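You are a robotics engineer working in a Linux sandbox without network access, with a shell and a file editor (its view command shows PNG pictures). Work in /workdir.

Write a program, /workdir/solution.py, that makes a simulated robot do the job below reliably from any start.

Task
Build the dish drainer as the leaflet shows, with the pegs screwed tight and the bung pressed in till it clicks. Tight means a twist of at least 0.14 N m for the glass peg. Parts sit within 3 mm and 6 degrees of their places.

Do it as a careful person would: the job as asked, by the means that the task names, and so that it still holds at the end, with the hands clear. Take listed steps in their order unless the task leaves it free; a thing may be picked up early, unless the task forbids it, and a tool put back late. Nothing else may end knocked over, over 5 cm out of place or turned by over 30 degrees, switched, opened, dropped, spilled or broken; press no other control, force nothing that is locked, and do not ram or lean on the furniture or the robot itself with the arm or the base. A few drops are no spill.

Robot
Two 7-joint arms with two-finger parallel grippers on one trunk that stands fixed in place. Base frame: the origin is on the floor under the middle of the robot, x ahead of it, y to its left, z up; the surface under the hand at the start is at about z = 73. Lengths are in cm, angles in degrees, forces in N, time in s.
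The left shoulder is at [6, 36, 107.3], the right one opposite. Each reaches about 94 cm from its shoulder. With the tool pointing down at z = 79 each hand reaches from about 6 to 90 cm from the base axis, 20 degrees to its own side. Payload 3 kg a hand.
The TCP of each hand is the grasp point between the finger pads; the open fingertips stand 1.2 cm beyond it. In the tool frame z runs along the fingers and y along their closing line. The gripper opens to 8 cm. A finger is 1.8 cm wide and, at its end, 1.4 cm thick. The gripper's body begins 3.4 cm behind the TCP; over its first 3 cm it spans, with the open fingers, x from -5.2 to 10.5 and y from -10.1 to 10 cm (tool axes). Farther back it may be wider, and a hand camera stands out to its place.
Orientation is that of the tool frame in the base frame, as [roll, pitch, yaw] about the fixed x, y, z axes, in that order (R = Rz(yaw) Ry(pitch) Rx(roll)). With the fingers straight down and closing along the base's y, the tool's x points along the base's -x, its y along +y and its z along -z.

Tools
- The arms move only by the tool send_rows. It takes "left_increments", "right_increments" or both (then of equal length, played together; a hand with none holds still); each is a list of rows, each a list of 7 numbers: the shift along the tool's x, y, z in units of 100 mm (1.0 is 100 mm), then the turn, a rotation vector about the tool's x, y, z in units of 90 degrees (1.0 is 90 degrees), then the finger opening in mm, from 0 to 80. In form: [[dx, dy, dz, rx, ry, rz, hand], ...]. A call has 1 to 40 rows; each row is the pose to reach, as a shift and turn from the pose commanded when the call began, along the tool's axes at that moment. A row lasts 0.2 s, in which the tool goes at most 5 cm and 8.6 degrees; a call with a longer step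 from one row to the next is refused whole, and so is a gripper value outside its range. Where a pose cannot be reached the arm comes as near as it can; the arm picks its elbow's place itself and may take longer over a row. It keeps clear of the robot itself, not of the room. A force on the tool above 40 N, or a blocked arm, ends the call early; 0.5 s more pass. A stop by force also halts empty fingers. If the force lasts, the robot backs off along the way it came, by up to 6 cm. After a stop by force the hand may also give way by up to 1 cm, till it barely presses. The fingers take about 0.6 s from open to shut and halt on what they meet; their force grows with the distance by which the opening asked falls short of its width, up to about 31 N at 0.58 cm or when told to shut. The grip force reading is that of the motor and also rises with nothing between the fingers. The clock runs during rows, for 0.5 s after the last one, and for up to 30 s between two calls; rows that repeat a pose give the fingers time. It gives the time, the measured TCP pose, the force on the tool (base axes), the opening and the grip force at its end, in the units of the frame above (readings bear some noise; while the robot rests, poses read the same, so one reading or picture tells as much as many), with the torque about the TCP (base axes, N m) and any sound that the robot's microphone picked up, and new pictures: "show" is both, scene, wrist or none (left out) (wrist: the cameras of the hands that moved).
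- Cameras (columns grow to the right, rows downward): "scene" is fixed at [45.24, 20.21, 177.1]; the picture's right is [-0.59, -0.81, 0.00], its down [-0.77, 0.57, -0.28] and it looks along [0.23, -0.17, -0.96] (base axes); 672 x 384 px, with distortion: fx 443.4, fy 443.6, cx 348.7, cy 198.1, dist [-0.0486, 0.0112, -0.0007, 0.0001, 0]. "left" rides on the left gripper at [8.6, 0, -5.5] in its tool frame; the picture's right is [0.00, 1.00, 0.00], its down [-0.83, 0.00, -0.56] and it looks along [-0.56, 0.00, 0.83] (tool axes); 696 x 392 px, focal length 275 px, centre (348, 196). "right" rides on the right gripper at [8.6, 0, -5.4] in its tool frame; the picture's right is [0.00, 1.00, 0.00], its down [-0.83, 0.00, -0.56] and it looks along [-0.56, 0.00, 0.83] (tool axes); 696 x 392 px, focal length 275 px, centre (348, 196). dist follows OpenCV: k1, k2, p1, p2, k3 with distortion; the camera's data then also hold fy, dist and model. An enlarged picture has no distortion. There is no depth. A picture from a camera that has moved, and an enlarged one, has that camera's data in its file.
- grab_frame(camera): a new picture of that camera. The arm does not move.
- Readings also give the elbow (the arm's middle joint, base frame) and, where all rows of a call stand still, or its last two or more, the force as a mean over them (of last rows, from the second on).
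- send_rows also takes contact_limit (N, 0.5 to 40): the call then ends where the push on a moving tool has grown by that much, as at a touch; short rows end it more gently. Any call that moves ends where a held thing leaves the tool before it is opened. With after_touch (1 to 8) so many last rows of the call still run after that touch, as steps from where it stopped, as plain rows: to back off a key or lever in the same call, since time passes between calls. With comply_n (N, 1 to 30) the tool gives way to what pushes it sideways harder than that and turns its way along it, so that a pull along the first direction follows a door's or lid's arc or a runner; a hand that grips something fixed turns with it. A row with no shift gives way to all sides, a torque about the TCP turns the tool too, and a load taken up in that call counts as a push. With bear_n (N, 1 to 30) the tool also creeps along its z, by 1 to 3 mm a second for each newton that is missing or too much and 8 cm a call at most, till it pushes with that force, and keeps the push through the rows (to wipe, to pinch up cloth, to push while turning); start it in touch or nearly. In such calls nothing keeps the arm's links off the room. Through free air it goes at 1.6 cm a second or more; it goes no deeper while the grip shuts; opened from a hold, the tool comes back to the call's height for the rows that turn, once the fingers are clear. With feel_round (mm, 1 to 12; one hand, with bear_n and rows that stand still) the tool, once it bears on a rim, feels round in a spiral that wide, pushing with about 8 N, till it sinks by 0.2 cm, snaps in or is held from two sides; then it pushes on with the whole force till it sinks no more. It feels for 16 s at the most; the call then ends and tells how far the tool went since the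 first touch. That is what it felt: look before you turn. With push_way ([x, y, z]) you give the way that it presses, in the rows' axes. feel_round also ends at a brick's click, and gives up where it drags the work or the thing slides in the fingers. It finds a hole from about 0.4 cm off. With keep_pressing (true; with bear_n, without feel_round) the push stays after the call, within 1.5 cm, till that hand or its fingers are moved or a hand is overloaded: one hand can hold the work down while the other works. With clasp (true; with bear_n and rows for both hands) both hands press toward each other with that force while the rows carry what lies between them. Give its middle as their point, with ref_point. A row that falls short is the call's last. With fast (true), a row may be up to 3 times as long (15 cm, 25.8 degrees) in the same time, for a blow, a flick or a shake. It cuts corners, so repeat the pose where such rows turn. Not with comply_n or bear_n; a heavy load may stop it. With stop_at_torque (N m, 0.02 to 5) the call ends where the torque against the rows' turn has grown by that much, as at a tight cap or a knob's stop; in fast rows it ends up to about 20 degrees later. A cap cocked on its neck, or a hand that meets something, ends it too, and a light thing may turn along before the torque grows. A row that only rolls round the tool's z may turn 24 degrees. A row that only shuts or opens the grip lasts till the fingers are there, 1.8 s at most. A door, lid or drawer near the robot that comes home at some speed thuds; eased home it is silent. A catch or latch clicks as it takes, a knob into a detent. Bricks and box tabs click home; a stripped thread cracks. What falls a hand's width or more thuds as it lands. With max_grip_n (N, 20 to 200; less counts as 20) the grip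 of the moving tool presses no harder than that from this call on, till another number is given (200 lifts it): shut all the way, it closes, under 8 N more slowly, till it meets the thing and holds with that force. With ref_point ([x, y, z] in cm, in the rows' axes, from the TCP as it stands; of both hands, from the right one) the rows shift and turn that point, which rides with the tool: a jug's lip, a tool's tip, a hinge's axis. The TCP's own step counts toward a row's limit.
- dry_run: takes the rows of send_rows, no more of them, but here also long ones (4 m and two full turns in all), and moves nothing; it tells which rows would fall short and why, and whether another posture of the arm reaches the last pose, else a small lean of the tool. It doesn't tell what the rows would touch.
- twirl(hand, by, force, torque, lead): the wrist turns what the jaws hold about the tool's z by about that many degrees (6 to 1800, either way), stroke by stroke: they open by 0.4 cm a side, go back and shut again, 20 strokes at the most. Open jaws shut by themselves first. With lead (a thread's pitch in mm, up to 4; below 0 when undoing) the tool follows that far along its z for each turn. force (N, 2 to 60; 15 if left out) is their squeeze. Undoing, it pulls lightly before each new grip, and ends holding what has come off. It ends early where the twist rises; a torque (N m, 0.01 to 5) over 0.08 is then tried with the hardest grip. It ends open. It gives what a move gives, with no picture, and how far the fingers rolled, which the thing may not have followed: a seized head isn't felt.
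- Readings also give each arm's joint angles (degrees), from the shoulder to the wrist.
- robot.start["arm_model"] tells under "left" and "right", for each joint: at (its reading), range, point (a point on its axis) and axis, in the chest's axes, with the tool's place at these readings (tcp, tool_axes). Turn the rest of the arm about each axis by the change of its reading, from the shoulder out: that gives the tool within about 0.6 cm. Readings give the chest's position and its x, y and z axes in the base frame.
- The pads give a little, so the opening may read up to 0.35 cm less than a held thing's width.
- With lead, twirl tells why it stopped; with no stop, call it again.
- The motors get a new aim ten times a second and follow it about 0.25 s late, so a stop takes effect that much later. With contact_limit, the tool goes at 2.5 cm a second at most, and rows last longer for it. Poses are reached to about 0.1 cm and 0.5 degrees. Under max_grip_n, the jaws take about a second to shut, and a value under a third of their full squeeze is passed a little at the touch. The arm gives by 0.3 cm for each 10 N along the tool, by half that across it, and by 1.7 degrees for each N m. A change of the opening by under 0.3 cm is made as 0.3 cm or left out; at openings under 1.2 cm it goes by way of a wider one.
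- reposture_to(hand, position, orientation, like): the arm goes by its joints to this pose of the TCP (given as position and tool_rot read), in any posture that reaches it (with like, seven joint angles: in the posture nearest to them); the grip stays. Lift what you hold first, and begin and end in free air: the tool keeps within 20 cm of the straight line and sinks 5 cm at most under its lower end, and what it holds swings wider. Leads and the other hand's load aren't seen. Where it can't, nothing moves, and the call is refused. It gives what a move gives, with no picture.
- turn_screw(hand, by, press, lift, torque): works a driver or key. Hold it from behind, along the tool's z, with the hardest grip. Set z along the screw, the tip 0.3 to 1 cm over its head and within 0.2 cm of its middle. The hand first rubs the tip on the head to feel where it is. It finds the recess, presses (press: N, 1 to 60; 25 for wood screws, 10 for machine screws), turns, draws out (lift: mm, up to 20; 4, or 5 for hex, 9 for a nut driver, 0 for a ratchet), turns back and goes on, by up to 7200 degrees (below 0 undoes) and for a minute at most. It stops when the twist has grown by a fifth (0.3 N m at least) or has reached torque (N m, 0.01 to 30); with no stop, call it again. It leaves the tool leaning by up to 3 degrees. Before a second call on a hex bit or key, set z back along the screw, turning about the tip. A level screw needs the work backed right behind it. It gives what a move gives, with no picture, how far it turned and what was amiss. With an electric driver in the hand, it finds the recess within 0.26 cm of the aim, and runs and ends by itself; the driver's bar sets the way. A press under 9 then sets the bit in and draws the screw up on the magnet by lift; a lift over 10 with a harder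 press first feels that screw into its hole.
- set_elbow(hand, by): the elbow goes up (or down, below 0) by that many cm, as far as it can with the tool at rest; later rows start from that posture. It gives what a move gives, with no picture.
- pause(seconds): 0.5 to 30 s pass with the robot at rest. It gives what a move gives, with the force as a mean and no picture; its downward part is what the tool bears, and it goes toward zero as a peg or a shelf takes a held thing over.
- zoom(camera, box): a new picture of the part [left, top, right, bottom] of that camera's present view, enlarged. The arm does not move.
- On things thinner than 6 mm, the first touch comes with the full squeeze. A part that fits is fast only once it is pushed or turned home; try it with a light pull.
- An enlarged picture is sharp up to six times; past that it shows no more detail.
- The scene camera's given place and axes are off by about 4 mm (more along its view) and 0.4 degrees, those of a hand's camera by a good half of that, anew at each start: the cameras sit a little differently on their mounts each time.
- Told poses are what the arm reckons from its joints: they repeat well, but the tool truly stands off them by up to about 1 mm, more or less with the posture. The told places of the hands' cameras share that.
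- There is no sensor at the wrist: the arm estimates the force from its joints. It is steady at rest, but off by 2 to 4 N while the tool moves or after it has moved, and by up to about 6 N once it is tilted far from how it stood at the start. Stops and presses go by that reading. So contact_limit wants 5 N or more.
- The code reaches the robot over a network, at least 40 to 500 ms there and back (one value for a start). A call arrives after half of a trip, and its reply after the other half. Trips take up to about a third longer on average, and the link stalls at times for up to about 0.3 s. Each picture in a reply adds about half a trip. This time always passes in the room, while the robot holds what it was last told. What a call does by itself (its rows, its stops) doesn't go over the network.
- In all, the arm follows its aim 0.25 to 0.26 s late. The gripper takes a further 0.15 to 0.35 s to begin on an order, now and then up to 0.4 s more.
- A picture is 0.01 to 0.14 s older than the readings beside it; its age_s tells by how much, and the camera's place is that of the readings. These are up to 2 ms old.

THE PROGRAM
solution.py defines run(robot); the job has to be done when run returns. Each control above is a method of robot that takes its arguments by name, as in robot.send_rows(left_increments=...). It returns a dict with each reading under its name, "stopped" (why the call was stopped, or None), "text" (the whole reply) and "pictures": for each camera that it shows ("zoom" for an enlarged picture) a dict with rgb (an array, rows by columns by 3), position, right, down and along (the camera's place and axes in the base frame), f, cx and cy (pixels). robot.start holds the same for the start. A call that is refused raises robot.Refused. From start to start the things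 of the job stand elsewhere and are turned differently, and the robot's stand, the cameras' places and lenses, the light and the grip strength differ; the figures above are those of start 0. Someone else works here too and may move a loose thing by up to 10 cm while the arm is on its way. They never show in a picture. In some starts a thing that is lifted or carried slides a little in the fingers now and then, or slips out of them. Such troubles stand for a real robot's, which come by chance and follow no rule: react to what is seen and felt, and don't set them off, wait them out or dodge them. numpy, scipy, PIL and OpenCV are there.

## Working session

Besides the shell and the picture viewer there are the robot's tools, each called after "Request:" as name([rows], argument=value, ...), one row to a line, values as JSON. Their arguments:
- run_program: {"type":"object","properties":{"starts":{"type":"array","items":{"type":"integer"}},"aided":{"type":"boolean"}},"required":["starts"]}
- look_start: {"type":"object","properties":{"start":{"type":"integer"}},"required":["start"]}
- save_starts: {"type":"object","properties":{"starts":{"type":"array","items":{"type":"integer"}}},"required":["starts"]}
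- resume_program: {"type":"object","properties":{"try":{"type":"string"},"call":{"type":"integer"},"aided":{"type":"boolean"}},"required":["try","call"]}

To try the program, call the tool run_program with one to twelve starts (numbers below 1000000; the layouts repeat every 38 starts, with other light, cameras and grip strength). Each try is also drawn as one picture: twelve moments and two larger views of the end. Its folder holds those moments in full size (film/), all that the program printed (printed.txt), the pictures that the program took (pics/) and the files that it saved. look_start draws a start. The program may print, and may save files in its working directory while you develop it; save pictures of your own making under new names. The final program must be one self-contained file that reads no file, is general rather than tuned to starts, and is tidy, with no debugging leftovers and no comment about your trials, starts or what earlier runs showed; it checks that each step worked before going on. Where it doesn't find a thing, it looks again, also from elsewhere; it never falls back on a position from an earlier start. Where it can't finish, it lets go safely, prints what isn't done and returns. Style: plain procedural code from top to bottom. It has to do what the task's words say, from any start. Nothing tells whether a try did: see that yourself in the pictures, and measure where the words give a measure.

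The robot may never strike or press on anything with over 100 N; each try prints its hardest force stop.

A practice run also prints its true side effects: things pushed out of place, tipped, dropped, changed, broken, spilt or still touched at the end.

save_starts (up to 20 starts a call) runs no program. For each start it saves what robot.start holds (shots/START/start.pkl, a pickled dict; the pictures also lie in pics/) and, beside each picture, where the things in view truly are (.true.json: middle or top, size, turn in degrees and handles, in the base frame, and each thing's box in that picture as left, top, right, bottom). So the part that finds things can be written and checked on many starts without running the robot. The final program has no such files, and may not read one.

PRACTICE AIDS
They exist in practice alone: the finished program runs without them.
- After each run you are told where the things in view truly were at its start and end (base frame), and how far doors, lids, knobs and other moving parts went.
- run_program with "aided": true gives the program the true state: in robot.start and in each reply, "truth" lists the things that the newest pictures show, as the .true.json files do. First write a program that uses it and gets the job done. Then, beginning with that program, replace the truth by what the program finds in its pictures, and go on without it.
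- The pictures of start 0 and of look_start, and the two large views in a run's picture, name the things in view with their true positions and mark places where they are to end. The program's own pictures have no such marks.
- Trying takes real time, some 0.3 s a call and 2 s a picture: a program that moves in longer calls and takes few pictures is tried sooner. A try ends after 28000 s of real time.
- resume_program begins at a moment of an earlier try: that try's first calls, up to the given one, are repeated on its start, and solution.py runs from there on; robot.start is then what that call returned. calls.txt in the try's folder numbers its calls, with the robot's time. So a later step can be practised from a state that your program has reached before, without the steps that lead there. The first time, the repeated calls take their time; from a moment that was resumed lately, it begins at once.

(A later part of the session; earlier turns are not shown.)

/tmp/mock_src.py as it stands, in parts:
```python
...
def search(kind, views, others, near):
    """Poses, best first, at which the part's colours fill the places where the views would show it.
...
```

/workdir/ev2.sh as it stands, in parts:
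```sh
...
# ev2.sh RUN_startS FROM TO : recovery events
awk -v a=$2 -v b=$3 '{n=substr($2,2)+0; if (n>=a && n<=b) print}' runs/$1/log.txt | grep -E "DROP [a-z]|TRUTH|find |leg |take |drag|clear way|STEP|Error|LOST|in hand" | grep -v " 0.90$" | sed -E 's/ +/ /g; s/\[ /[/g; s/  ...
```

Request:
run_program(starts=[114,115,116,119,120,121,123,125,128,135,139,143], aided=true)

```text
start 114: the program ran to its end; ended at 796 s after 457 calls; force stops 0; side effects: none; picture: runs/020_start114/film.png
truly, at the start (base frame, cm): beech rail middle [72.5, -22.7, 75.0], turned 0.0 degrees; beech rail middle [80.1, -30.2, 75.0], turned 5.0 degrees; plate hoop middle [79.5, 32.9, 78.8], turned -90.0 degrees; plate hoop middle [79.5, 29.7, 78.8], turned -90.0 degrees; plate hoop middle [79.5, 26.5, 78.8], turned -90.0 degrees; plate hoop middle [79.5, 23.3, 78.8], turned -90.0 degrees; plate hoop middle [79.5, 20.1, 78.8], turned -90.0 degrees; cutlery holder middle [61.3, 32.1, 78.5], turned -29.0 degrees; cutlery divider middle [64.2, 21.3, 79.2], turned -90.0 degrees; glass peg middle [61.0, -35.0, 78.3], turned 90.0 degrees; glass peg middle [66.8, -35.0, 78.3], turned 90.0 degrees; glass peg middle [72.6, -35.0, 78.3], turned 90.0 degrees; glass peg middle [78.4, -35.0, 78.3], turned 90.0 degrees; drain bung middle [75.4, -38.7, 75.1], turned 101.0 degrees; bottle pump middle [60.1, 72.0, 79.6], turned 0.0 degrees; palm brush middle [68.0, 72.5, 77.4], turned 90.0 degrees
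truly, at the end (base frame, cm): beech rail middle [77.0, 1.9, 76.6], turned 90.0 degrees; beech rail middle [66.0, 2.0, 76.6], turned 90.0 degrees; plate hoop middle [71.5, -4.4, 80.6], turned -90.0 degrees; plate hoop middle [71.4, -1.2, 80.6], turned -90.0 degrees; plate hoop middle [71.5, 1.9, 80.6], turned -91.0 degrees; plate hoop middle [71.5, 5.1, 80.6], turned -91.0 degrees; plate hoop middle [71.6, 8.3, 80.6], turned -90.0 degrees; cutlery holder middle [74.1, -13.6, 79.1], turned -90.0 degrees; cutlery divider middle [74.1, -13.6, 80.2], turned -90.0 degrees; glass peg middle [77.1, 12.2, 82.3], turned 50.0 degrees; glass peg middle [66.1, 12.2, 82.3], turned 28.0 degrees; glass peg middle [76.9, -8.4, 82.3], turned -5.0 degrees; glass peg middle [65.9, -8.4, 82.3], turned 18.0 degrees; drain bung middle [65.6, -13.8, 75.9], turned 43.0 degrees; bottle pump middle [60.1, 72.0, 79.6], turned 0.0 degrees; palm brush middle [68.0, 72.5, 77.4], turned 90.0 degrees
[]

start 115: the program ran to its end; ended at 1681 s after 717 calls; force stops 0; side effects: none; picture: runs/020_start115/film.png
truly, at the start (base frame, cm): beech rail middle [72.5, -22.7, 75.0], turned 0.0 degrees; beech rail middle [77.2, -28.3, 75.0], turned -2.0 degrees; plate hoop middle [79.5, 32.9, 78.8], turned -90.0 degrees; plate hoop middle [79.5, 29.7, 78.8], turned -90.0 degrees; plate hoop middle [79.5, 26.5, 78.8], turned -90.0 degrees; plate hoop middle [79.5, 23.3, 78.8], turned -90.0 degrees; plate hoop middle [79.5, 20.1, 78.8], turned -90.0 degrees; cutlery holder middle [64.0, 34.8, 78.5], turned 124.0 degrees; cutlery divider middle [64.2, 21.3, 79.2], turned -90.0 degrees; glass peg middle [61.0, -35.0, 78.3], turned 90.0 degrees; glass peg middle [66.8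, -35.0, 78.3], turned 90.0 degrees; glass peg middle [72.6, -35.0, 78.3], turned 90.0 degrees; glass peg middle [78.4, -35.0, 78.3], turned 90.0 degrees; drain bung middle [88.5, -37.4, 74.2], turned 30.0 degrees; drainer base middle [71.5, -1.5, 76.2], turned -90.0 degrees; grey parts board middle [72.5, -1.5, 74.8], turned -90.0 degrees
truly, at the end (base frame, cm): beech rail middle [76.9, 1.9, 76.6], turned 90.0 degrees; beech rail middle [65.9, 2.0, 76.6], turned 90.0 degrees; plate hoop middle [71.4, -1.2, 80.6], turned -90.0 degrees; plate hoop middle [71.3, -4.4, 80.6], turned -90.0 degrees; plate hoop middle [71.4, 5.2, 80.6], turned -90.0 degrees; plate hoop middle [71.4, 8.4, 80.6], turned -90.0 degrees; plate hoop middle [71.4, 2.0, 80.6], turned -90.0 degrees; cutlery holder middle [46.0, -2.9, 77.5], turned -15.0 degrees; cutlery divider middle [63.7, 21.3, 79.2], turned -90.0 degrees; glass peg middle [76.9, 12.3, 82.3], turned 41.0 degrees; glass peg middle [65.9, -8.3, 82.3], turned 28.0 degrees; glass peg middle [65.9, 12.3, 82.3], turned 136.0 degrees; glass peg middle [76.9, -8.3, 82.3], turned -2.0 degrees; drain bung middle [65.6, -13.7, 75.9], turned -26.0 degrees; bottle pump middle [60.1, 72.0, 79.6], turned 0.0 degrees; palm brush middle [68.0, 72.5, 77.4], turned 90.0 degrees
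['holder']

start 116: the program ran to its end; ended at 1086 s after 562 calls; force stops 0; side effects: none; picture: runs/020_start116/film.png
truly, at the start (base frame, cm): beech rail middle [77.5, -17.7, 75.0], turned 0.0 degrees; beech rail middle [77.5, -23.5, 75.0], turned 0.0 degrees; plate hoop middle [84.5, 37.9, 78.8], turned -90.0 degrees; plate hoop middle [84.5, 34.7, 78.8], turned -90.0 degrees; plate hoop middle [84.5, 31.5, 78.8], turned -90.0 degrees; plate hoop middle [84.5, 28.3, 78.8], turned -90.0 degrees; plate hoop middle [84.5, 25.1, 78.8], turned -90.0 degrees; cutlery holder middle [70.2, 38.6, 78.5], turned 152.0 degrees; cutlery divider middle [69.2, 26.3, 79.2], turned -90.0 degrees; glass peg middle [66.0, -30.0, 78.3], turned 90.0 degrees; glass peg middle [71.8, -30.0, 78.3], turned 90.0 degrees; glass peg middle [77.6, -30.0, 78.3], turned 90.0 degrees; glass peg middle [83.4, -30.0, 78.3], turned 90.0 degrees; drain bung middle [92.0, -30.6, 75.1], turned -76.0 degrees; bottle pump middle [65.1, 77.0, 79.6], turned 0.0 degrees
truly, at the end (base frame, cm): beech rail middle [78.1, 7.5, 76.6], turned 90.0 degrees; beech rail middle [67.1, 7.5, 76.6], turned 90.0 degrees; plate hoop middle [72.6, 1.2, 80.6], turned -90.0 degrees; plate hoop middle [72.6, 4.4, 80.6], turned -90.0 degrees; plate hoop middle [72.6, 7.5, 80.6], turned -90.0 degrees; plate hoop middle [72.6, 10.7, 80.6], turned -90.0 degrees; plate hoop middle [72.6, 14.0, 80.6], turned -90.0 degrees; cutlery holder middle [75.5, -8.1, 79.1], turned -90.0 degrees; cutlery divider middle [75.4, -8.1, 80.2], turned 90.0 degrees; glass peg middle [67.1, -2.8, 82.3], turned 21.0 degrees; glass peg middle [78.2, 17.8, 82.3], turned 39.0 degrees; glass peg middle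 [78.1, -2.8, 82.3], turned 18.0 degrees; glass peg middle [67.2, 17.8, 82.3], turned 44.0 degrees; drain bung middle [66.8, -8.2, 75.9], turned 55.0 degrees; bottle pump middle [65.1, 77.0, 79.6], turned 0.0 degrees; palm brush middle [73.0, 77.5, 77.4], turned 90.0 degrees
[]

start 119: the program ran to its end; ended at 1799 s after 741 calls; force stops 0; side effects: none; picture: runs/020_start119/film.png
truly, at the start (base frame, cm): beech rail middle [67.5, -27.7, 75.0], turned 0.0 degrees; beech rail middle [67.5, -33.5, 75.0], turned 0.0 degrees; plate hoop middle [74.5, 27.9, 78.8], turned -90.0 degrees; plate hoop middle [74.5, 24.7, 78.8], turned -90.0 degrees; plate hoop middle [74.5, 21.5, 78.8], turned -90.0 degrees; plate hoop middle [74.5, 18.3, 78.8], turned -90.0 degrees; plate hoop middle [74.5, 15.1, 78.8], turned -90.0 degrees; cutlery holder middle [62.4, 32.8, 78.3], turned 155.0 degrees; cutlery divider middle [59.2, 16.3, 79.2], turned -90.0 degrees; glass peg middle [56.0, -40.0, 78.3], turned 90.0 degrees; glass peg middle [61.8, -40.0, 78.3], turned 90.0 degrees; glass peg middle [67.6, -40.0, 78.3], turned 90.0 degrees; glass peg middle [73.4, -40.0, 78.3], turned 90.0 degrees; drain bung middle [83.4, -39.9, 74.2], turned 109.0 degrees; drainer base middle [66.5, -6.5, 76.2], turned -90.0 degrees; grey parts board middle [67.5, -6.5, 74.8], turned -90.0 degrees
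truly, at the end (base frame, cm): beech rail middle [71.9, -3.3, 76.6], turned 90.0 degrees; beech rail middle [60.9, -3.3, 76.6], turned 90.0 degrees; plate hoop middle [66.4, -6.4, 80.6], turned -90.0 degrees; plate hoop middle [66.5, -0.4, 80.6], turned -90.0 degrees; plate hoop middle [32.6, -19.9, 73.3], turned -144.0 degrees; plate hoop middle [66.5, -9.6, 80.6], turned -90.0 degrees; plate hoop middle [66.4, -3.2, 80.6], turned -90.0 degrees; cutlery holder middle [69.2, -18.8, 79.1], turned -89.0 degrees; cutlery divider middle [59.0, 16.2, 79.2], turned -90.0 degrees; glass peg middle [60.8, 7.0, 82.3], turned 35.0 degrees; glass peg middle [60.9, -13.6, 82.3], turned 2.0 degrees; glass peg middle [71.9, -13.6, 82.3], turned 17.0 degrees; glass peg middle [71.8, 7.0, 82.3], turned 21.0 degrees; drain bung middle [60.7, -19.0, 75.9], turned -103.0 degrees
['hoop', 'divider']

start 120: the program ran to its end; ended at 1082 s after 571 calls; force stops 0; side effects: none; picture: runs/020_start120/film.png
truly, at the start (base frame, cm): beech rail middle [67.5, -17.7, 75.0], turned 0.0 degrees; beech rail middle [67.5, -23.5, 75.0], turned 0.0 degrees; plate hoop middle [74.5, 37.9, 78.8], turned -90.0 degrees; plate hoop middle [74.5, 34.7, 78.8], turned -90.0 degrees; plate hoop middle [74.5, 31.5, 78.8], turned -90.0 degrees; plate hoop middle [74.5, 28.3, 78.8], turned -90.0 degrees; plate hoop middle [74.5, 25.1, 78.8], turned -90.0 degrees; cutlery holder middle [55.1, 36.3, 78.5], turned 63.0 degrees; cutlery divider middle [59.2, 26.3, 79.2], turned -90.0 degrees; glass peg middle [56.0, -30.0, 78.3], turned 90.0 degrees; glass peg middle [61.8, -30.0, 78.3], turned 90.0 degrees; glass peg middle [67.6, -30.0, 78.3], turned 90.0 degrees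; glass peg middle [73.4, -30.0, 78.3], turned 90.0 degrees; drain bung middle [84.4, -22.6, 74.2], turned -94.0 degrees; drainer base middle [66.5, 3.5, 76.2], turned -90.0 degrees; grey parts board middle [67.5, 3.5, 74.8], turned -90.0 degrees
truly, at the end (base frame, cm): beech rail middle [71.5, 7.6, 76.6], turned 90.0 degrees; beech rail middle [60.5, 7.6, 76.6], turned 90.0 degrees; plate hoop middle [66.0, 4.5, 80.6], turned -90.0 degrees; plate hoop middle [66.0, 1.3, 80.6], turned -90.0 degrees; plate hoop middle [66.0, 7.6, 80.6], turned -90.0 degrees; plate hoop middle [66.0, 10.9, 80.6], turned 90.0 degrees; plate hoop middle [66.0, 14.1, 80.6], turned -90.0 degrees; cutlery holder middle [68.8, -7.9, 79.1], turned -90.0 degrees; cutlery divider middle [68.8, -7.9, 80.2], turned -90.0 degrees; glass peg middle [40.9, -30.4, 73.9], turned -135.0 degrees; glass peg middle [60.6, -2.7, 82.3], turned 10.0 degrees; glass peg middle [71.6, 17.9, 82.3], turned 36.0 degrees; glass peg middle [71.6, -2.7, 82.3], turned 8.0 degrees; drain bung middle [60.3, -8.1, 75.9], turned 91.0 degrees
['peg']

start 121: the program ran to its end; ended at 1796 s after 890 calls; force stops 6, the hardest at 51 N; side effects: none; picture: runs/020_start121/film.png
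truly, at the start (base frame, cm): beech rail middle [60.6, -16.8, 75.0], turned -179.0 degrees; beech rail middle [67.5, -23.5, 75.0], turned 0.0 degrees; plate hoop middle [74.5, 37.9, 78.8], turned -90.0 degrees; plate hoop middle [74.5, 34.7, 78.8], turned -90.0 degrees; plate hoop middle [74.5, 31.5, 78.8], turned -90.0 degrees; plate hoop middle [74.5, 28.3, 78.8], turned -90.0 degrees; plate hoop middle [74.5, 25.1, 78.8], turned -90.0 degrees; cutlery holder middle [56.7, 38.0, 78.5], turned 89.0 degrees; cutlery divider middle [59.2, 26.3, 79.2], turned -90.0 degrees; glass peg middle [56.0, -30.0, 78.3], turned 90.0 degrees; glass peg middle [61.8, -30.0, 78.3], turned 90.0 degrees; glass peg middle [67.6, -30.0, 78.3], turned 90.0 degrees; glass peg middle [73.4, -30.0, 78.3], turned 90.0 degrees; drain bung middle [82.1, -25.0, 75.1], turned 26.0 degrees; bottle pump middle [55.0, 77.0, 79.6], turned 0.0 degrees; palm brush middle [63.0, 77.5, 77.4], turned 90.0 degrees
truly, at the end (base frame, cm): beech rail middle [62.1, -15.1, 76.6], turned 122.0 degrees; beech rail middle [52.8, -20.9, 76.6], turned 122.0 degrees; plate hoop middle [62.9, -21.3, 76.4], turned -36.0 degrees; plate hoop middle [40.4, 3.3, 75.7], turned -66.0 degrees; plate hoop middle [71.6, -10.3, 77.4], turned -63.0 degrees; plate hoop middle [41.3, -0.2, 75.7], turned -82.0 degrees; plate hoop middle [74.8, -11.8, 73.3], turned -87.0 degrees; cutlery holder middle [41.2, -7.7, 79.4], turned 9.0 degrees; cutlery divider middle [33.9, -0.8, 79.2], turned -66.0 degrees; glass peg middle [56.7, -6.3, 82.3], turned 74.0 degrees; glass peg middle [47.4, -12.2, 82.3], turned 60.0 degrees; glass peg middle [58.3, -29.6, 82.3], turned 52.0 degrees; glass peg middle [67.6, -23.8, 82.3],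 turned 3.0 degrees; drain bung middle [76.3, -38.0, 75.1], turned 50.0 degrees; bottle pump middle [55.0, 77.0, 79.6], turned 0.0 degrees; drainer base middle [59.4, -20.9, 76.2], turned -58.0 degrees
['hoop', 'hoop', 'bung', 'holder']

start 123: the program ran to its end; ended at 1272 s after 589 calls; force stops 0; side effects: none; picture: runs/020_start123/film.png
truly, at the start (base frame, cm): beech rail middle [77.5, -12.7, 75.0], turned 0.0 degrees; beech rail middle [77.5, -18.5, 75.0], turned 0.0 degrees; plate hoop middle [84.5, 42.9, 78.8], turned -90.0 degrees; plate hoop middle [84.5, 39.7, 78.8], turned -90.0 degrees; plate hoop middle [84.5, 36.5, 78.8], turned -90.0 degrees; plate hoop middle [84.5, 33.3, 78.8], turned -90.0 degrees; plate hoop middle [84.5, 30.1, 78.8], turned -90.0 degrees; cutlery holder middle [65.0, 45.5, 78.5], turned 10.0 degrees; cutlery divider middle [69.2, 31.3, 79.2], turned -90.0 degrees; glass peg middle [66.0, -25.0, 78.3], turned 90.0 degrees; glass peg middle [71.8, -25.0, 78.3], turned 90.0 degrees; glass peg middle [77.6, -25.0, 78.3], turned 90.0 degrees; glass peg middle [83.4, -25.0, 78.3], turned 90.0 degrees; drain bung middle [64.5, -29.1, 75.1], turned -125.0 degrees; bottle pump middle [65.0, 82.0, 79.6], turned 0.0 degrees
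truly, at the end (base frame, cm): beech rail middle [77.8, 12.1, 76.6], turned 91.0 degrees; beech rail middle [66.8, 12.0, 76.6], turned 91.0 degrees; plate hoop middle [72.2, 12.1, 80.6], turned -89.0 degrees; plate hoop middle [72.2, 15.3, 80.6], turned -89.0 degrees; plate hoop middle [72.3, 8.5, 80.6], turned -89.0 degrees; plate hoop middle [81.0, 26.4, 76.1], turned -113.0 degrees; plate hoop middle [72.3, 5.7, 80.6], turned -89.0 degrees; cutlery holder middle [55.9, 8.0, 75.8], turned 168.0 degrees; cutlery divider middle [69.3, 31.3, 79.2], turned -90.0 degrees; glass peg middle [66.9, 1.7, 82.3], turned 9.0 degrees; glass peg middle [66.7, 22.3, 82.3], turned 34.0 degrees; glass peg middle [77.9, 1.9, 82.3], turned 19.0 degrees; glass peg middle [77.7, 22.5, 82.3], turned 44.0 degrees; drain bung middle [66.7, -3.7, 76.0], turned 117.0 degrees; bottle pump middle [65.0, 82.0, 79.6], turned 0.0 degrees; palm brush middle [73.0, 82.5, 77.4], turned 90.0 degrees
['hoop', 'holder']

start 125: the program ran to its end; ended at 1400 s after 719 calls; force stops 0; side effects: none; picture: runs/020_start125/film.png
truly, at the start (base frame, cm): beech rail middle [72.5, -17.7, 75.0], turned 0.0 degrees; beech rail middle [72.5, -23.5, 75.0], turned 0.0 degrees; plate hoop middle [79.5, 37.9, 78.8], turned -90.0 degrees; plate hoop middle [79.5, 34.7, 78.8], turned -90.0 degrees; plate hoop middle [79.5, 31.5, 78.8], turned -90.0 degrees; plate hoop middle [79.5, 28.3, 78.8], turned -90.0 degrees; plate hoop middle [79.5, 25.1, 78.8], turned -90.0 degrees; cutlery holder middle [55.5, 37.7, 78.1], turned -178.0 degrees; cutlery divider middle [64.2, 26.3, 79.2], turned -90.0 degrees; glass peg middle [61.0, -30.0, 78.3], turned 90.0 degrees; glass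 peg middle [66.8, -30.0, 78.3], turned 90.0 degrees; glass peg middle [72.6, -30.0, 78.3], turned 90.0 degrees; glass peg middle [78.4, -30.0, 78.3], turned 90.0 degrees; drain bung middle [55.0, -32.4, 74.2], turned -89.0 degrees; bottle pump middle [60.1, 77.0, 79.6], turned 0.0 degrees; palm brush middle [68.0, 77.5, 77.4], turned 90.0 degrees
truly, at the end (base frame, cm): beech rail middle [77.0, 6.7, 76.6], turned 90.0 degrees; beech rail middle [66.0, 6.7, 76.6], turned 90.0 degrees; plate hoop middle [71.5, 0.4, 80.6], turned -90.0 degrees; plate hoop middle [71.6, 3.6, 80.6], turned -90.0 degrees; plate hoop middle [71.6, 6.8, 80.6], turned -90.0 degrees; plate hoop middle [71.6, 13.2, 80.6], turned -90.0 degrees; plate hoop middle [71.6, 10.0, 80.6], turned -90.0 degrees; cutlery holder middle [61.8, 37.8, 76.8], turned 85.0 degrees; cutlery divider middle [64.2, 26.3, 79.2], turned -90.0 degrees; glass peg middle [77.0, 17.0, 82.3], turned 41.0 degrees; glass peg middle [66.0, 17.0, 82.3], turned 46.0 degrees; glass peg middle [77.0, -3.6, 82.3], turned 12.0 degrees; glass peg middle [66.0, -3.6, 82.3], turned 15.0 degrees; drain bung middle [65.7, -9.0, 75.9], turned -78.0 degrees; bottle pump middle [60.1, 77.0, 79.6], turned 0.0 degrees; palm brush middle [68.0, 77.5, 77.4], turned 90.0 degrees
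['holder']

start 128: the program ran to its end; ended at 980 s after 536 calls; force stops 0; side effects: none; picture: runs/020_start128/film.png
truly, at the start (base frame, cm): beech rail middle [77.5, -22.7, 75.0], turned 0.0 degrees; beech rail middle [77.5, -28.5, 75.0], turned 0.0 degrees; plate hoop middle [84.5, 32.9, 78.8], turned -90.0 degrees; plate hoop middle [84.5, 29.7, 78.8], turned -90.0 degrees; plate hoop middle [84.5, 26.5, 78.8], turned -90.0 degrees; plate hoop middle [84.5, 23.3, 78.8], turned -90.0 degrees; plate hoop middle [84.5, 20.1, 78.8], turned -90.0 degrees; cutlery holder middle [63.2, 29.6, 78.5], turned -1.0 degrees; cutlery divider middle [69.2, 21.3, 79.2], turned -90.0 degrees; glass peg middle [66.0, -35.0, 78.3], turned 90.0 degrees; glass peg middle [71.8, -35.0, 78.3], turned 90.0 degrees; glass peg middle [77.6, -35.0, 78.3], turned 90.0 degrees; glass peg middle [83.4, -35.0, 78.3], turned 90.0 degrees; drain bung middle [91.9, -27.0, 75.1], turned 73.0 degrees; drainer base middle [76.5, -1.5, 76.2], turned -90.0 degrees; grey parts board middle [77.5, -1.5, 74.8], turned -90.0 degrees
truly, at the end (base frame, cm): beech rail middle [80.2, 1.8, 76.6], turned 90.0 degrees; beech rail middle [69.2, 1.8, 76.6], turned 90.0 degrees; plate hoop middle [74.7, 1.8, 80.6], turned 90.0 degrees; plate hoop middle [74.7, -1.4, 80.6], turned -90.0 degrees; plate hoop middle [74.7, -4.6, 80.6], turned -90.0 degrees; plate hoop middle [74.7, 5.0, 80.6], turned -90.0 degrees; plate hoop middle [74.7, 8.2, 80.6], turned -90.0 degrees; cutlery holder middle [77.5, -13.6, 79.1], turned -90.0 degrees; cutlery divider middle [77.5, -13.6, 80.2], turned -90.0 degrees; glass peg middle [80.1, 12.1, 82.3], turned 80.0 degrees; glass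 peg middle [69.2, -8.5, 82.3], turned 20.0 degrees; glass peg middle [80.2, -8.5, 82.3], turned -6.0 degrees; glass peg middle [69.1, 12.1, 82.3], turned 27.0 degrees; drain bung middle [67.0, -10.8, 75.7], turned -115.0 degrees; palm brush middle [73.0, 72.5, 77.4], turned 90.0 degrees
['bung']

start 135: the program ran to its end; ended at 1427 s after 738 calls; force stops 0; side effects: none; picture: runs/020_start135/film.png
truly, at the start (base frame, cm): beech rail middle [77.5, -12.7, 75.0], turned 0.0 degrees; beech rail middle [77.5, -18.5, 75.0], turned 0.0 degrees; plate hoop middle [84.5, 42.9, 78.8], turned -90.0 degrees; plate hoop middle [84.5, 39.7, 78.8], turned -90.0 degrees; plate hoop middle [84.5, 36.5, 78.8], turned -90.0 degrees; plate hoop middle [84.5, 33.3, 78.8], turned -90.0 degrees; plate hoop middle [84.5, 30.1, 78.8], turned -90.0 degrees; cutlery holder middle [69.7, 48.5, 78.2], turned 46.0 degrees; cutlery divider middle [69.2, 31.3, 79.2], turned -90.0 degrees; glass peg middle [66.0, -25.0, 78.3], turned 90.0 degrees; glass peg middle [71.8, -25.0, 78.3], turned 90.0 degrees; glass peg middle [77.6, -25.0, 78.3], turned 90.0 degrees; glass peg middle [83.4, -25.0, 78.3], turned 90.0 degrees; drain bung middle [88.8, -29.3, 75.1], turned -88.0 degrees; bottle pump middle [65.1, 82.0, 79.6], turned 0.0 degrees; palm brush middle [73.0, 82.5, 77.4], turned 90.0 degrees
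truly, at the end (base frame, cm): beech rail middle [77.7, 12.1, 76.8], turned 90.0 degrees; beech rail middle [66.7, 12.2, 76.6], turned 90.0 degrees; plate hoop middle [72.2, 15.4, 80.7], turned -90.0 degrees; plate hoop middle [72.1, 9.2, 80.7], turned -90.0 degrees; plate hoop middle [72.2, 12.4, 80.7], turned -90.0 degrees; plate hoop middle [72.1, 6.0, 80.7], turned -90.0 degrees; plate hoop middle [77.1, 19.5, 76.4], turned -123.0 degrees; cutlery holder middle [74.8, -3.4, 79.1], turned -90.0 degrees; cutlery divider middle [74.8, -3.3, 80.2], turned -90.0 degrees; glass peg middle [66.6, 1.8, 82.3], turned 17.0 degrees; glass peg middle [77.6, 1.8, 82.3], turned 7.0 degrees; glass peg middle [77.7, 22.4, 82.3], turned 43.0 degrees; drain bung middle [66.3, -3.5, 75.9], turned 57.0 degrees; bottle pump middle [65.1, 82.0, 79.6], turned 0.0 degrees; palm brush middle [73.0, 82.5, 77.4], turned 90.0 degrees
['hoop']

start 139: the program ran to its end; ended at 1512 s after 616 calls; force stops 3, the hardest at 40 N; side effects: none; picture: runs/020_start139/film.png
truly, at the start (base frame, cm): beech rail middle [67.5, -12.7, 75.0], turned 0.0 degrees; beech rail middle [67.5, -18.5, 75.0], turned 0.0 degrees; plate hoop middle [74.5, 42.9, 78.8], turned -90.0 degrees; plate hoop middle [74.5, 39.7, 78.8], turned -90.0 degrees; plate hoop middle [74.5, 36.5, 78.8], turned -90.0 degrees; plate hoop middle [74.5, 33.3, 78.8], turned -90.0 degrees; plate hoop middle [74.5, 30.1, 78.8], turned -90.0 degrees; cutlery holder middle [61.7, 45.8, 78.5], turned 141.0 degrees; cutlery divider middle [59.2, 31.3, 79.2], turned -90.0 degrees; glass peg middle [56.0, -25.0, 78.3], turned 90.0 degrees; glass peg middle [61.8, -25.0, 78.3], turned 90.0 degrees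; glass peg middle [67.6, -25.0, 78.3], turned 90.0 degrees; glass peg middle [73.4, -25.0, 78.3], turned 90.0 degrees; drain bung middle [69.3, -33.4, 74.1], turned 123.0 degrees; drainer base middle [66.5, 8.5, 76.2], turned -90.0 degrees; grey parts board middle [67.5, 8.5, 74.8], turned -90.0 degrees
truly, at the end (base frame, cm): 
['hoop', 'bung', 'divider']

start 143: the program ran to its end; ended at 997 s after 572 calls; force stops 0; side effects: none; picture: runs/020_start143/film.png
truly, at the start (base frame, cm): beech rail middle [67.9, -13.2, 75.0], turned -177.0 degrees; beech rail middle [79.4, -28.9, 75.0], turned -3.0 degrees; plate hoop middle [79.5, 42.9, 78.8], turned -90.0 degrees; plate hoop middle [79.5, 39.7, 78.8], turned -90.0 degrees; plate hoop middle [79.5, 36.5, 78.8], turned -90.0 degrees; plate hoop middle [79.5, 33.3, 78.8], turned -90.0 degrees; plate hoop middle [79.5, 30.1, 78.8], turned -90.0 degrees; cutlery holder middle [56.1, 40.3, 78.3], turned 32.0 degrees; cutlery divider middle [64.2, 31.3, 79.2], turned -90.0 degrees; glass peg middle [61.0, -25.0, 78.3], turned 90.0 degrees; glass peg middle [66.8, -25.0, 78.3], turned 90.0 degrees; glass peg middle [72.6, -25.0, 78.3], turned 90.0 degrees; glass peg middle [78.4, -25.0, 78.3], turned 90.0 degrees; drain bung middle [87.2, -17.5, 75.1], turned 29.0 degrees; bottle pump middle [60.0, 82.0, 79.6], turned 0.0 degrees; palm brush middle [68.0, 82.5, 77.4], turned 90.0 degrees
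truly, at the end (base frame, cm): beech rail middle [76.8, 12.4, 76.6], turned -90.0 degrees; beech rail middle [65.8, 12.4, 76.6], turned 90.0 degrees; plate hoop middle [71.3, 9.3, 80.6], turned -90.0 degrees; plate hoop middle [71.3, 15.7, 80.6], turned 90.0 degrees; plate hoop middle [71.3, 6.0, 80.6], turned -90.0 degrees; plate hoop middle [71.3, 12.4, 80.6], turned -90.0 degrees; plate hoop middle [71.2, 18.9, 80.6], turned -90.0 degrees; cutlery holder middle [74.0, -3.1, 79.1], turned -90.0 degrees; cutlery divider middle [74.0, -3.2, 80.2], turned -90.0 degrees; glass peg middle [76.8, 2.1, 82.3], turned 20.0 degrees; glass peg middle [65.8, 22.7, 82.3], turned 64.0 degrees; glass peg middle [76.8, 22.7, 82.3], turned 62.0 degrees; glass peg middle [65.8, 2.1, 82.3], turned 16.0 degrees; drain bung middle [91.4, -15.5, 74.2], turned 175.0 degrees; bottle pump middle [60.0, 82.0, 79.6], turned 0.0 degrees; palm brush middle [68.0, 82.5, 77.4], turned 90.0 degrees
['bung']
```

```bash
cd /workdir
cat > ev3.sh <<'EOF'
#!/bin/bash
# ev3.sh RUN_startS FROM TO [width]: terse recovery events incl. force stops
awk -v a=$2 -v b=$3 '{n=substr($2,2)+0; if (n>=a && n<=b) print}' runs/$1/log.txt | grep -E "DROP [a-z]+ at|TRUTH|find |leg |take |drag|clear way|STEP|Error|LOST|in hand|went over|blocked|over the limit|limit of" | grep -vE " 0.90$|TRUTH [a-z]+ \[\]" | sed -E 's/ +/ /g; s/\[ /[/g; s/ \]/]/g; s/-0\. /0 /g; s/([0-9])\.([ ]|\])/\1\2/g; s/, /,/g; s/(\.[0-9])[0-9]+/\1/g; s/left/L/; s/right/R/' | cut -d' ' -f2- | sed -E 's/(take \w+ . q[0-9.]+) \[[^]]*\]/\1/; s/(in hand \w+ q[0-9.]+).*/\1/' | cut -c1-${4:-100}
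EOF
chmod +x ev3.sh; for s in 115 119 120 121 123 125 128 135 139 143; do echo "$s: $(grep -E 'DROP [a-z]+ at|STEP .* False' runs/020_start$s/log.txt | awk '{printf "%s%s ", ($3=="DROP"?$4:"FAIL-"$5), $2}')"; done; grep -h -o "stopped in row [0-9]* ([a-z]* hand): [a-z ]*" runs/020_start121/log.txt runs/020_start139/log.txt | sed -E 's/.*: //' | sort | uniq -c
```

```text
115: peg#80 hoop#206 hoop#533 hoop#621 bung#667 holder#714 FAIL-holder#716 
119: peg#124 hoop#198 hoop#268 hoop#321 FAIL-hoop#570 bung#585 holder#699 divider#738 FAIL-divider#740 
120: peg#111 FAIL-peg#206 hoop#229 hoop#268 hoop#305 bung#414 holder#499 divider#543 
121: peg#136 hoop#219 hoop#300 FAIL-hoop#579 hoop#588 FAIL-hoop#880 FAIL-bung#888 FAIL-holder#890 
123: peg#200 hoop#278 hoop#342 FAIL-hoop#388 bung#402 holder#572 FAIL-holder#588 
125: peg#111 hoop#223 hoop#291 bung#353 holder#424 FAIL-holder#716 
128: peg#128 hoop#210 hoop#288 bung#401 FAIL-bung#458 holder#466 divider#505 
135: peg#168 hoop#231 hoop#424 FAIL-hoop#574 bung#588 holder#624 divider#710 
139: peg#92 hoop#203 hoop#240 hoop#346 FAIL-hoop#380 FAIL-bung#550 holder#558 divider#601 FAIL-divider#615 
143: peg#194 hoop#262 hoop#326 bung#471 FAIL-bung#485 holder#494 divider#539 
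      4 the arm was blocked 
     54 the force on the tool changed by as much as was asked
      9 the force on the tool passed its limit at 
      2 the held thing left the tool
```

```bash
cd /workdir; sed -i 's/|went over|blocked|over the limit|limit of//' ev3.sh; ./ev3.sh 020_start115 206 533 | head -42; echo; ./ev3.sh 020_start115 700 716
```

```text
#206 DROP hoop at 11.9 [77.8 24.6 93.0]
#208 LOST hoop None
#214 TRUTH hoop [([79.0,30.4,80.2],-68.0,37)]
#220 TRUTH hoop [([79.0,30.4,80.2],-68.0,37)]
#227 TRUTH hoop [([79.0,30.4,80.2],-68.0,37)]
#227 leg hoop L 4.3 True [79.4 29.7 83.1 0 0 0 0.2] [71.3 -4.3 84.7 0 0 0 0.0]
#230 take hoop L q0.7 [80.0 29.8 74.5]
#240 find hoop 1.2 [79.5 29.8 78.8] [0 0 1] yaw 0.0
#240 TRUTH hoop [([79.0,30.4,80.2],-68.0,38)]
#247 TRUTH hoop [([79.0,30.4,80.2],-68.0,38)]
#252 TRUTH hoop [([79.0,30.4,80.2],-68.0,38)]
#252 leg hoop L 4.3 True [79.5 29.8 83.1 0 0 0 0.0] [71.3 -4.3 84.7 0 0 0 0.0]
#255 take hoop L q0.8 [79.9 29.8 74.5]
#259 leg hoop L 4.3 True [79.4 26.5 83.0 0 0 0 0.2] [71.3 -4.3 84.7 0 0 0 0.0]
#261 take hoop L q0.8 [79.5 26.5 74.5]
#271 find hoop 1.4 [79.4 29.9 78.8] [0 0 1] yaw 180.0
#271 find hoop 1.0 [79.4 26.2 78.8] [0 0 1] yaw -0.2
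#271 TRUTH hoop [([79.0,30.5,80.2],-67.0,39)]
#279 find hoop 1.2 [79.5 29.9 78.9] [0 0 1] yaw 0.1
#279 TRUTH hoop [([79.0,30.5,80.2],-67.0,39)]
#286 find hoop 1.2 [79.5 26.3 78.8] [0 -0.0 1] yaw -179.9
#286 TRUTH hoop [([79.0,30.5,80.2],-67.0,39)]
#286 leg hoop L 4.3 True [79.5 29.9 83.1 0 0 0 0.0] [71.3 -4.3 84.7 0 0 0 0.0]
#288 take hoop L q0.8 [79.9 29.8 74.6]
#298 find hoop 1.3 [79.5 29.9 78.8] [0 0 1] yaw -179.8
#298 TRUTH hoop [([79.0,30.6,80.2],-67.0,39)]
#305 find hoop 1.2 [79.5 29.9 78.9] [0 0 1] yaw -179.8
#305 TRUTH hoop [([79.0,30.6,80.2],-67.0,39)]
#305 leg hoop L 4.3 True [79.5 29.9 83.1 0 0 0 0.1] [71.3 -4.3 84.7 0 0 0 0.0]
#307 take hoop L q0.8 [79.9 29.8 74.6]
#317 find hoop 1.2 [79.5 29.9 78.8] [0 0 1] yaw -180.0
#317 TRUTH hoop [([79.0,30.6,80.2],-67.0,39)]
#324 find hoop 1.2 [79.5 29.9 78.8] [0 0 1] yaw 0.2
#324 TRUTH hoop [([79.0,30.6,80.2],-67.0,39)]
#324 leg hoop L 4.3 True [79.5 29.9 83.1 0 0 0 0.1] [71.3 -4.3 84.7 0 0 0 0.0]
#326 take hoop L q0.8 [79.9 29.8 74.6]
#336 find hoop 1.2 [79.5 30.0 78.8] [0 0 1] yaw -179.9
#336 TRUTH hoop [([79.0,30.6,80.2],-67.0,40)]
#343 find hoop 1.2 [79.5 30.0 78.9] [0 0 1] yaw 0.1
#343 TRUTH hoop [([79.0,30.6,80.2],-67.0,40)]
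#343 leg hoop L 4.3 True [79.5 30.0 83.1 0 0 0 0.1] [71.3 -4.3 84.7 0 0 0 0.0]
#345 take hoop L q0.8 [79.9 29.8 74.6]

#706 STEP 11 bung True
#706 leg holder R 5.8 True [46.5 -1.4 81.3 0 0 0 89.9] [74.1 -13.6 83.0 0 0 0 -0.1]
#709 take holder R q0.8 [46.5 -1.4 73]
#714 DROP holder at 3.9 [46.4 -1.5 88.3]
#716 LOST holder None
#716 STEP 12 holder False
```

```bash
cd /workdir; echo 120; ./ev3.sh 020_start120 111 206 | grep -v "in hand" | head -12; echo 125; ./ev3.sh 020_start125 405 490 | head -22; echo 128;  ./ev3.sh 020_start128 395 458 | head -16; echo 143; ./ev3.sh 020_start143 460 485; echo 123; ./ev3.sh 020_start123 565 588
```

```text
120
#111 DROP peg at 7.9 [52.1 -22.9 84]
#113 LOST peg None
#119 find peg 1.6 [40.8 -30.5 73.8] [-0.7 0.7 0] yaw 45.3
#119 TRUTH peg [([40.9,-30.4,73.9],-135.0,90)]
#119 TRUTH peg [([40.9,-30.4,73.9],-135.0,90)]
#125 find peg 1.4 [40.9 -30.5 73.8] [-0.7 0.7 0] yaw 45.7
#125 TRUTH peg [([40.9,-30.4,73.9],-135.0,90)]
#125 TRUTH peg [([40.9,-30.4,73.9],-135.0,90)]
#134 TRUTH peg [([40.9,-30.4,73.9],-135.0,90)]
#134 leg peg R 8.5 False [67.5 -29.9 81.4 -1.7 7.3 0 13.0] [46.4 -12.4 80.4 -3.7 6.5 0 30]
#137 take peg R q0.9 [67.4 -29.9 73.9]
#147 leg peg L 4.0 True [46.4 -12.4 80.4 0 0 0 -45] [71.5 17.6 85.4 0 0 0 -14.7]
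125
#415 STEP 11 bung True
#415 leg holder L 10.8 True [54.3 37.7 81.9 -15.0 -16.4 0 -90.0] [74.2 -8.8 83.0 0.0 -15 0 0.0]
#419 take holder L q0.7 [56.6 37.5 73.8]
#424 DROP holder at 11.8 [55.6 34.4 96.2]
#426 LOST holder None
#432 find holder 1.9 [65.8 37.8 76.7] [-1 -0.0 0] yaw -87.0
#432 TRUTH holder [([65.9,37.8,76.8],13.0,90)]
#438 find holder 1.7 [65.8 37.8 76.8] [1 0.0 -0.0] yaw 92.8
#438 TRUTH holder [([65.9,37.8,76.8],13.0,90)]
#438 leg holder L 24.8 False [69.8 33.9 78.0 -1.9 38.3 0 -177.1] [46.6 14.4 81.2 26.2 45.4 0 -30]
#441 take holder L q0.7 [61.3 37.7 76.8]
#451 find holder 1.7 [65.5 37.9 76.7] [1 0.0 0] yaw 92.5
#451 TRUTH holder [([65.6,37.8,76.8],75.0,90)]
#459 find holder 1.7 [65.4 37.8 76.8] [1 0.0 -0.0] yaw 92.6
#459 TRUTH holder [([65.6,37.8,76.8],75.0,90)]
#459 leg holder L 24.5 False [69.4 33.9 78 -1.5 38.6 0 -177.2] [46.6 14.4 81.2 26.2 45.4 0 -30]
#462 take holder L q0.6 [61.3 37.6 76.8]
#472 find holder 1.7 [65.2 37.9 76.7] [1 0.0 0] yaw 92.7
#472 TRUTH holder [([65.3,37.9,76.8],75.0,90)]
#480 find holder 1.7 [65.1 37.9 76.8] [1 0.0 -0.0] yaw 92.7
#480 TRUTH holder [([65.3,37.9,76.8],75.0,90)]
#480 leg holder L 22.3 False [68.8 42.1 78.0 -1.7 38.4 0 2.7] [42.5 7.3 81.2 26.2 45.4 0 -210]
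128
#396 take bung R q0.8 [91.9 -26.9 73.8]
#401 DROP bung at 0.4 [91.6 -27.0 82.5]
#403 LOST bung None
#410 find bung 1.9 [92.0 -27.1 75.0] [0 0 1] yaw -72.9
#410 TRUTH bung [([92.1,-27.1,75.1],71.0,0)]
#416 find bung 2.1 [92.1 -27.0 74.9] [-0.0 0 1] yaw 7.0
#416 TRUTH bung [([92.1,-27.1,75.1],71.0,0)]
#416 leg bung R 15.4 True [91.8 -27.1 75.7 3.8 -30.1 0 6.9] [68.8 -14.2 76.7 21.3 21.0 0 134.5]
#418 take bung R q0.9 [92.1 -27.1 73.9]
#424 in hand bung q1.0
#439 find base q0.7 [74.7 -1.8 73.9 0 0 0.0]
#452 find bung 1.6 [67.1 -10.9 75.6] [0 0 -1] yaw -115.9
#452 TRUTH bung [([67.2,-11.0,75.7],-115.0,180)]
#458 find bung 2.1 [67.1 -10.9 75.5] [0 0 -1] yaw -122.2
#458 TRUTH bung [([67.2,-11.0,75.7],-115.0,180)]
#458 drag bung inf inf inf
143
#464 find bung 2.1 [87.1 -17.4 75.1] [0 -0.0 1] yaw -9.5
#464 TRUTH bung [([87.2,-17.5,75.1],29.0,0)]
#464 leg bung R 11.1 True [86.8 -17.4 75.9 2.6 -22.4 0 5.4] [65.7 -3.5 76.6 15.8 15.9 0 135.1]
#466 take bung R q0.8 [87.1 -17.4 74.0]
#471 DROP bung at 5.1 [86.9 -17.5 85.7]
#473 LOST bung None
#479 find bung 1.6 [91.2 -15.5 74.1] [-0.0 -1 -0] yaw 175.6
#479 TRUTH bung [([91.4,-15.5,74.2],175.0,90)]
#485 find bung 2.0 [91.3 -15.4 74.1] [-0.1 -0.9 0] yaw -7.5
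#485 TRUTH bung [([91.4,-15.5,74.2],175.0,90)]
#485 drag bung inf L [3 0 0]
#485 STEP 11 bung False
123
#566 take holder R q0.7 [51.6 8.0 72.9]
#572 DROP holder at 10.7 [51.5 7.9 96.2]
#574 LOST holder None
#581 find holder 1.7 [55.9 8.0 75.7] [-0.9 0.2 -0] yaw -101.4
#581 TRUTH holder [([55.9,8.0,75.8],168.0,90)]
#588 find holder 1.6 [55.9 8.0 75.7] [0.9 -0.1 -0] yaw 78.9
#588 TRUTH holder [([55.9,8.0,75.8],168.0,90)]
#588 drag holder inf L [0 3 0]
#588 drag holder inf L [0 3 0]
#588 STEP 12 holder False
```

```bash
cd /workdir; cat lg.sh; ./lg.sh 020_start128 418 440 175 | sed -E 's/ +/ /g' | cut -c1-190
```

```text
#!/bin/bash
# lg.sh RUN_startS FROM TO : compact log lines by call number
awk -v a=$2 -v b=$3 '{n=substr($2,2)+0; if (n>=a && n<=b) print}' runs/$1/log.txt | grep -v " pic " | sed -E 's/ +/ /g; s/\[ /[/g; s/ \]/]/g; s/force stops so far: [0-9]+[^|]*//; s/stopped in row ([0-9]+) \([a-z]+ hand\): the force on the tool changed by as much as was asked.*/TOUCH \1/; s/hardest press of base[^|]*//; s/(force )?stops so far[^|]*//; s/ q \[[^]]*\]//; s/ T \[[^]]*\]//; s/-0\. /0 /g; s/0\.([ ]|\])/0\1/g' | cut -c1-${4:-230}
769.2 #418 take bung right q0.92 [0.01 -0.02 0.03 0.03 -0.03 1.54] [92.14 -27.1 73.9]
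770.4 #419 r 2 [90.42 -27.47 78.42] y9 t30 e [0.09 -0.08 0.01] [-0.4 0.2 -0.1] F [0 2.1 -0.9] w 3.57 
772.2 #420 r 6 [91.75 -27.12 75.81] y8 t31 e [-0.08 0.03 -0.01] [0.2 -0.2 -0.1] F [-2. 0.1 1.5] w 3.57 contact=8 
773.5 #421 r 1 [91.75 -27.11 75.81] y8 t31 e [0 0.01 0] [0 0 0] F [-2.1 -0.2 0.5] w 2.19 
774.9 #422 r 4 [91.78 -27.13 78.81] y8 t31 e [0.03 -0.02 0] [0 0.1 -0] F [-0.5 -0.8 -1.5] w 2.19 
781.7 #423 r 30 [68.91 -14.36 79.] y135 t30 e [-0.01 -0.04 -0.02] [0 0 0.2] F [0.1 -0.1 -1.8] w 2.24 
781.7 #424 in hand bung q1.00 [-0.04 0.01 -0.01 -0.01 0.44 -0.01]
781.7 #424 base q0.40 [0.08 -0.01 -0.02 0 0 0.06] [-1.88 -0.49 0.07 0 0 -0.38]
781.7 #424 socket q1.00 [0.09 -0.16 0 0 0 -0]
782.9 #425 r 2 [69.04 -14.43 77.86] y135 t30 e [0.01 0.06 0.07] [-0.3 -0.3 0.2] F [0.1 1.6 -1.7] w 2.28 
784.4 #426 r 11 [69.02 -14.46 77.42] y135 t30 e [-0.02 -0.03 1.13] [0 0 -0] F [0.2 3.3 -0.9] w 2.28 contact=7 TOUCH 5
784.4 #426 insert bung short 0.73 of 0.8
787.3 #427 r 19 [69.07 -14.47 77.41] y135 t30 e [0.05 -0.01 2.27] [-0.1 0.1 0.1] F [-1.8 1.1 1.2] w 2.28 contact=27 TOUCH 12
787.3 #427 insert pushed short 0.72 0
792.6 #428 r 24 [69.05 -14.46 77.4] y134 t31 e [0 0.02 -0.01] [0.2 0.2 -0.3] F [-1.7 0.8 6.4] w 2.28 bear_n=6 
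793.6 #429 r 1 [69.03 -14.46 77.41] y134 t31 e [-0.02 0 -0.17] [0 -0.1 -0.1] F [2. 1.7 1.1] w 2.26 
793.6 #429 insert wiggled short 0.72
793.6 #429 insert bung short 0.72 of 0.8
796.4 #430 r 19 [69.13 -14.43 77.37] y134 t31 e [0.1 0.03 2.23] [-0.1 0.1 0.1] F [0.5 1.9 3.5] w 2.3 contact=27 TOUCH 11
796.4 #430 insert pushed short 0.68 0
801.8 #431 r 24 [69.04 -14.48 77.38] y135 t31 e [-0.04 -0.02 0.01] [0.1 -0.1 0.2] F [-0.1 -1. 4.9] w 2.3 bear_n=6 
802.5 #432 r 1 [69.04 -14.48 77.38] y135 t31 e [0 0 -0.12] [0.1 -0.1 -0.2] F [0.8 -0.6 2.8] w 2.3 
802.5 #432 insert wiggled short 0.69
802.5 #432 insert bung short 0.69 of 0.8
805.4 #433 r 19 [69.09 -14.46 77.37] y135 t31 e [0.05 0.02 2.23] [-0.1 0.1 0.1] F [1.2 0.3 1.] w 2.3 contact=27 TOUCH 12
805.4 #433 insert pushed short 0.68 0
806.8 #434 r 1 [69.08 -14.45 77.34] y135 t31 e [-0.01 0.01 -0.03] [-0.1 0.1 0.1] F [0.2 0.2 -3.] w 3.59 
808.1 #435 r 4 [69.95 -15.53 84.83] y135 t31 e [-0.2 0 -0.09] [0 0 -0] F [-0.5 1. -2.4] w 3.59 
808.1 #436 base q0.84 [0 -0.09 0.01 0 0 0.18] [-1.96 -0.56 0.1 0 0 -0.26]
808.1 #436 in place bung q0.24 [0 0 -0.11 -0.02 -0.1 -0]
809.6 #437 r 0 [69.98 -15.52 84.86] y135 t31 e [0 0 0] [0 0 0] F [-0.1 -0.1 -1.8] w 3.59 set_elbow right hand out of reach, approached as far as the arm can: row 1
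813.0 #438 r 14 [59.92 -1.96 95.91] y-0 t8 e [0.01 -0.05 0.02] [-0.2 0.2 -0] F [-0.5 0.3 -2.4] w 3.59 fast=True 
813.0 #439 find base q0.71 [74.71 -1.86 73.96 0 0 0.06]
815.1 #440 r 5 [66.33 -10.28 89.58] y-55 t0 e [0.04 -0.08 -0.03] [0 -0.1 -0.2] F [-0.7 -0.9 -2.2] w 7.96 fast=True 
```

```bash
cd /workdir; cat > t55.py <<'EOF'
import glob,re
for d in sorted(glob.glob('runs/01[679]_start*')+glob.glob('runs/020_start*')):
    out=[];on=False;tl=''
    for l in open(d+'/log.txt'):
        m=re.search(r' t(\d+) e ',l)
        if m: t=m[1]
        if 'in hand bung' in l: on=True; tl=t
        if 'STEP' in l: on=False
        if not on: continue
        if 'insert bung' in l and (not out or out[-1][0] not in 'pw'): out.append('[t%s %s'%(tl,l.split()[5]))
        if 'insert pushed' in l: out.append('p%s%s'%(l.split()[5],'!' if l.split()[6]!='0' else ''))
        if 'in place bung' in l: out.append(l.split()[5])
        if 'pressed home' in l: out.append('HOME%s/%s'%tuple(l.split()[5:7]))
        if 'LOST' in l: out.append('LOST')
    if out and (len(out)>3): print(d[5:].replace('_start','_'),' '.join(out))
    elif out: print(d[5:].replace('_start','_'),out[0][1:],out[1],end=' | ')
EOF
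python3 t55.py | cut -c1-260
```

```text
016_1 t14 0.83 p-0.02! | 016_11 [t36 0.68 p0.21 q0.91 HOME0.06/1
016_13 [t8 0.83 p0.46 q0.76 HOME0.18/1
016_14 [t30 0.75 p0.58 q0.78 HOME0.07/1
016_16 t0 0.69 p0.02! | 016_17 t60 0.89 p0.09! | 016_18 [t52 1.04 p0.74 p0.70 p0.77 q0.52 HOME0.11/1
016_6 [t38 0.68 p0.68 p0.66 p0.63 q0.75 HOME0.09/1
016_7 t0 0.74 p0.06! | 016_9 t8 0.73 p0.03! | 017_0 t0 0.80 p0.12! | 017_10 [t0 0.74 p0.68 p0.59 q0.65 HOME0.77/0 [t15 0.80 p0.78 p0.02! q0.73
017_13 t37 0.69 p0.01! | 017_15 [t53 0.65 p0.15 q0.53 HOME0.12/1
017_17 [t60 1.28 p1.26 p0.48! q0.55
017_19 [t38 0.62 p0.45 q0.88 HOME0.03/1
017_2 [t30 0.97 p0.79 p0.75 p0.78 q0.84 HOME0.19/1
017_3 t8 0.89 p0.02! | 017_4 t8 0.71 p0.01! | 017_5 [t37 0.66 p0.49 q0.87 HOME0.07/1
017_8 [t37 0.68 p0.31 q0.88 HOME0.06/1
017_9 t8 0.77 p0.08! | 019_20 t8 0.71 p-0.03! | 019_21 [t23 0.84 p0.35 q0.30 q0.69 q0.84 q0.80 HOME0.03/1
019_22 [t38 0.64 p0.39 q0.61 HOME0.05/1
019_23 t0 0.76 p0.05! | 019_24 t0 0.89 p0.09! | 019_25 t38 0.67 p-0.03! | 019_26 t8 0.79 p-0.01! | 019_27 t60 0.58 p-0.09! | 019_28 [t53 0.91 p0.54 q0.60 HOME0.14/1
019_29 [t22 0.78 p0.49 q0.92 HOME0.09/1
019_30 t38 0.69 p0.11! | 019_31 t0 0.90 p0.03! | 020_114 t0 0.81 p-0.04! | 020_115 [t37 0.69 p0.57 q0.53 HOME0.04/1
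020_116 [t30 0.77 p0.36 q0.90 HOME0.05/1
020_119 [t38 0.60 p0.46 q0.86 HOME0.05/1
020_120 [t37 0.73 p0.55 q0.89 HOME0.05/1
020_123 [t52 0.99 p0.50 q0.30 q0.31 q0.41 q0.36 [t45 0.72 p0.13! q0.42 q0.76 q0.88 q0.77
020_125 [t37 0.67 p0.53 q0.88 HOME0.05/1
020_128 [t30 0.73 p0.72 p0.68 p0.68 q0.24 q0.22 q0.20 q0.22
020_135 t15 0.85 p0.07! | 
```

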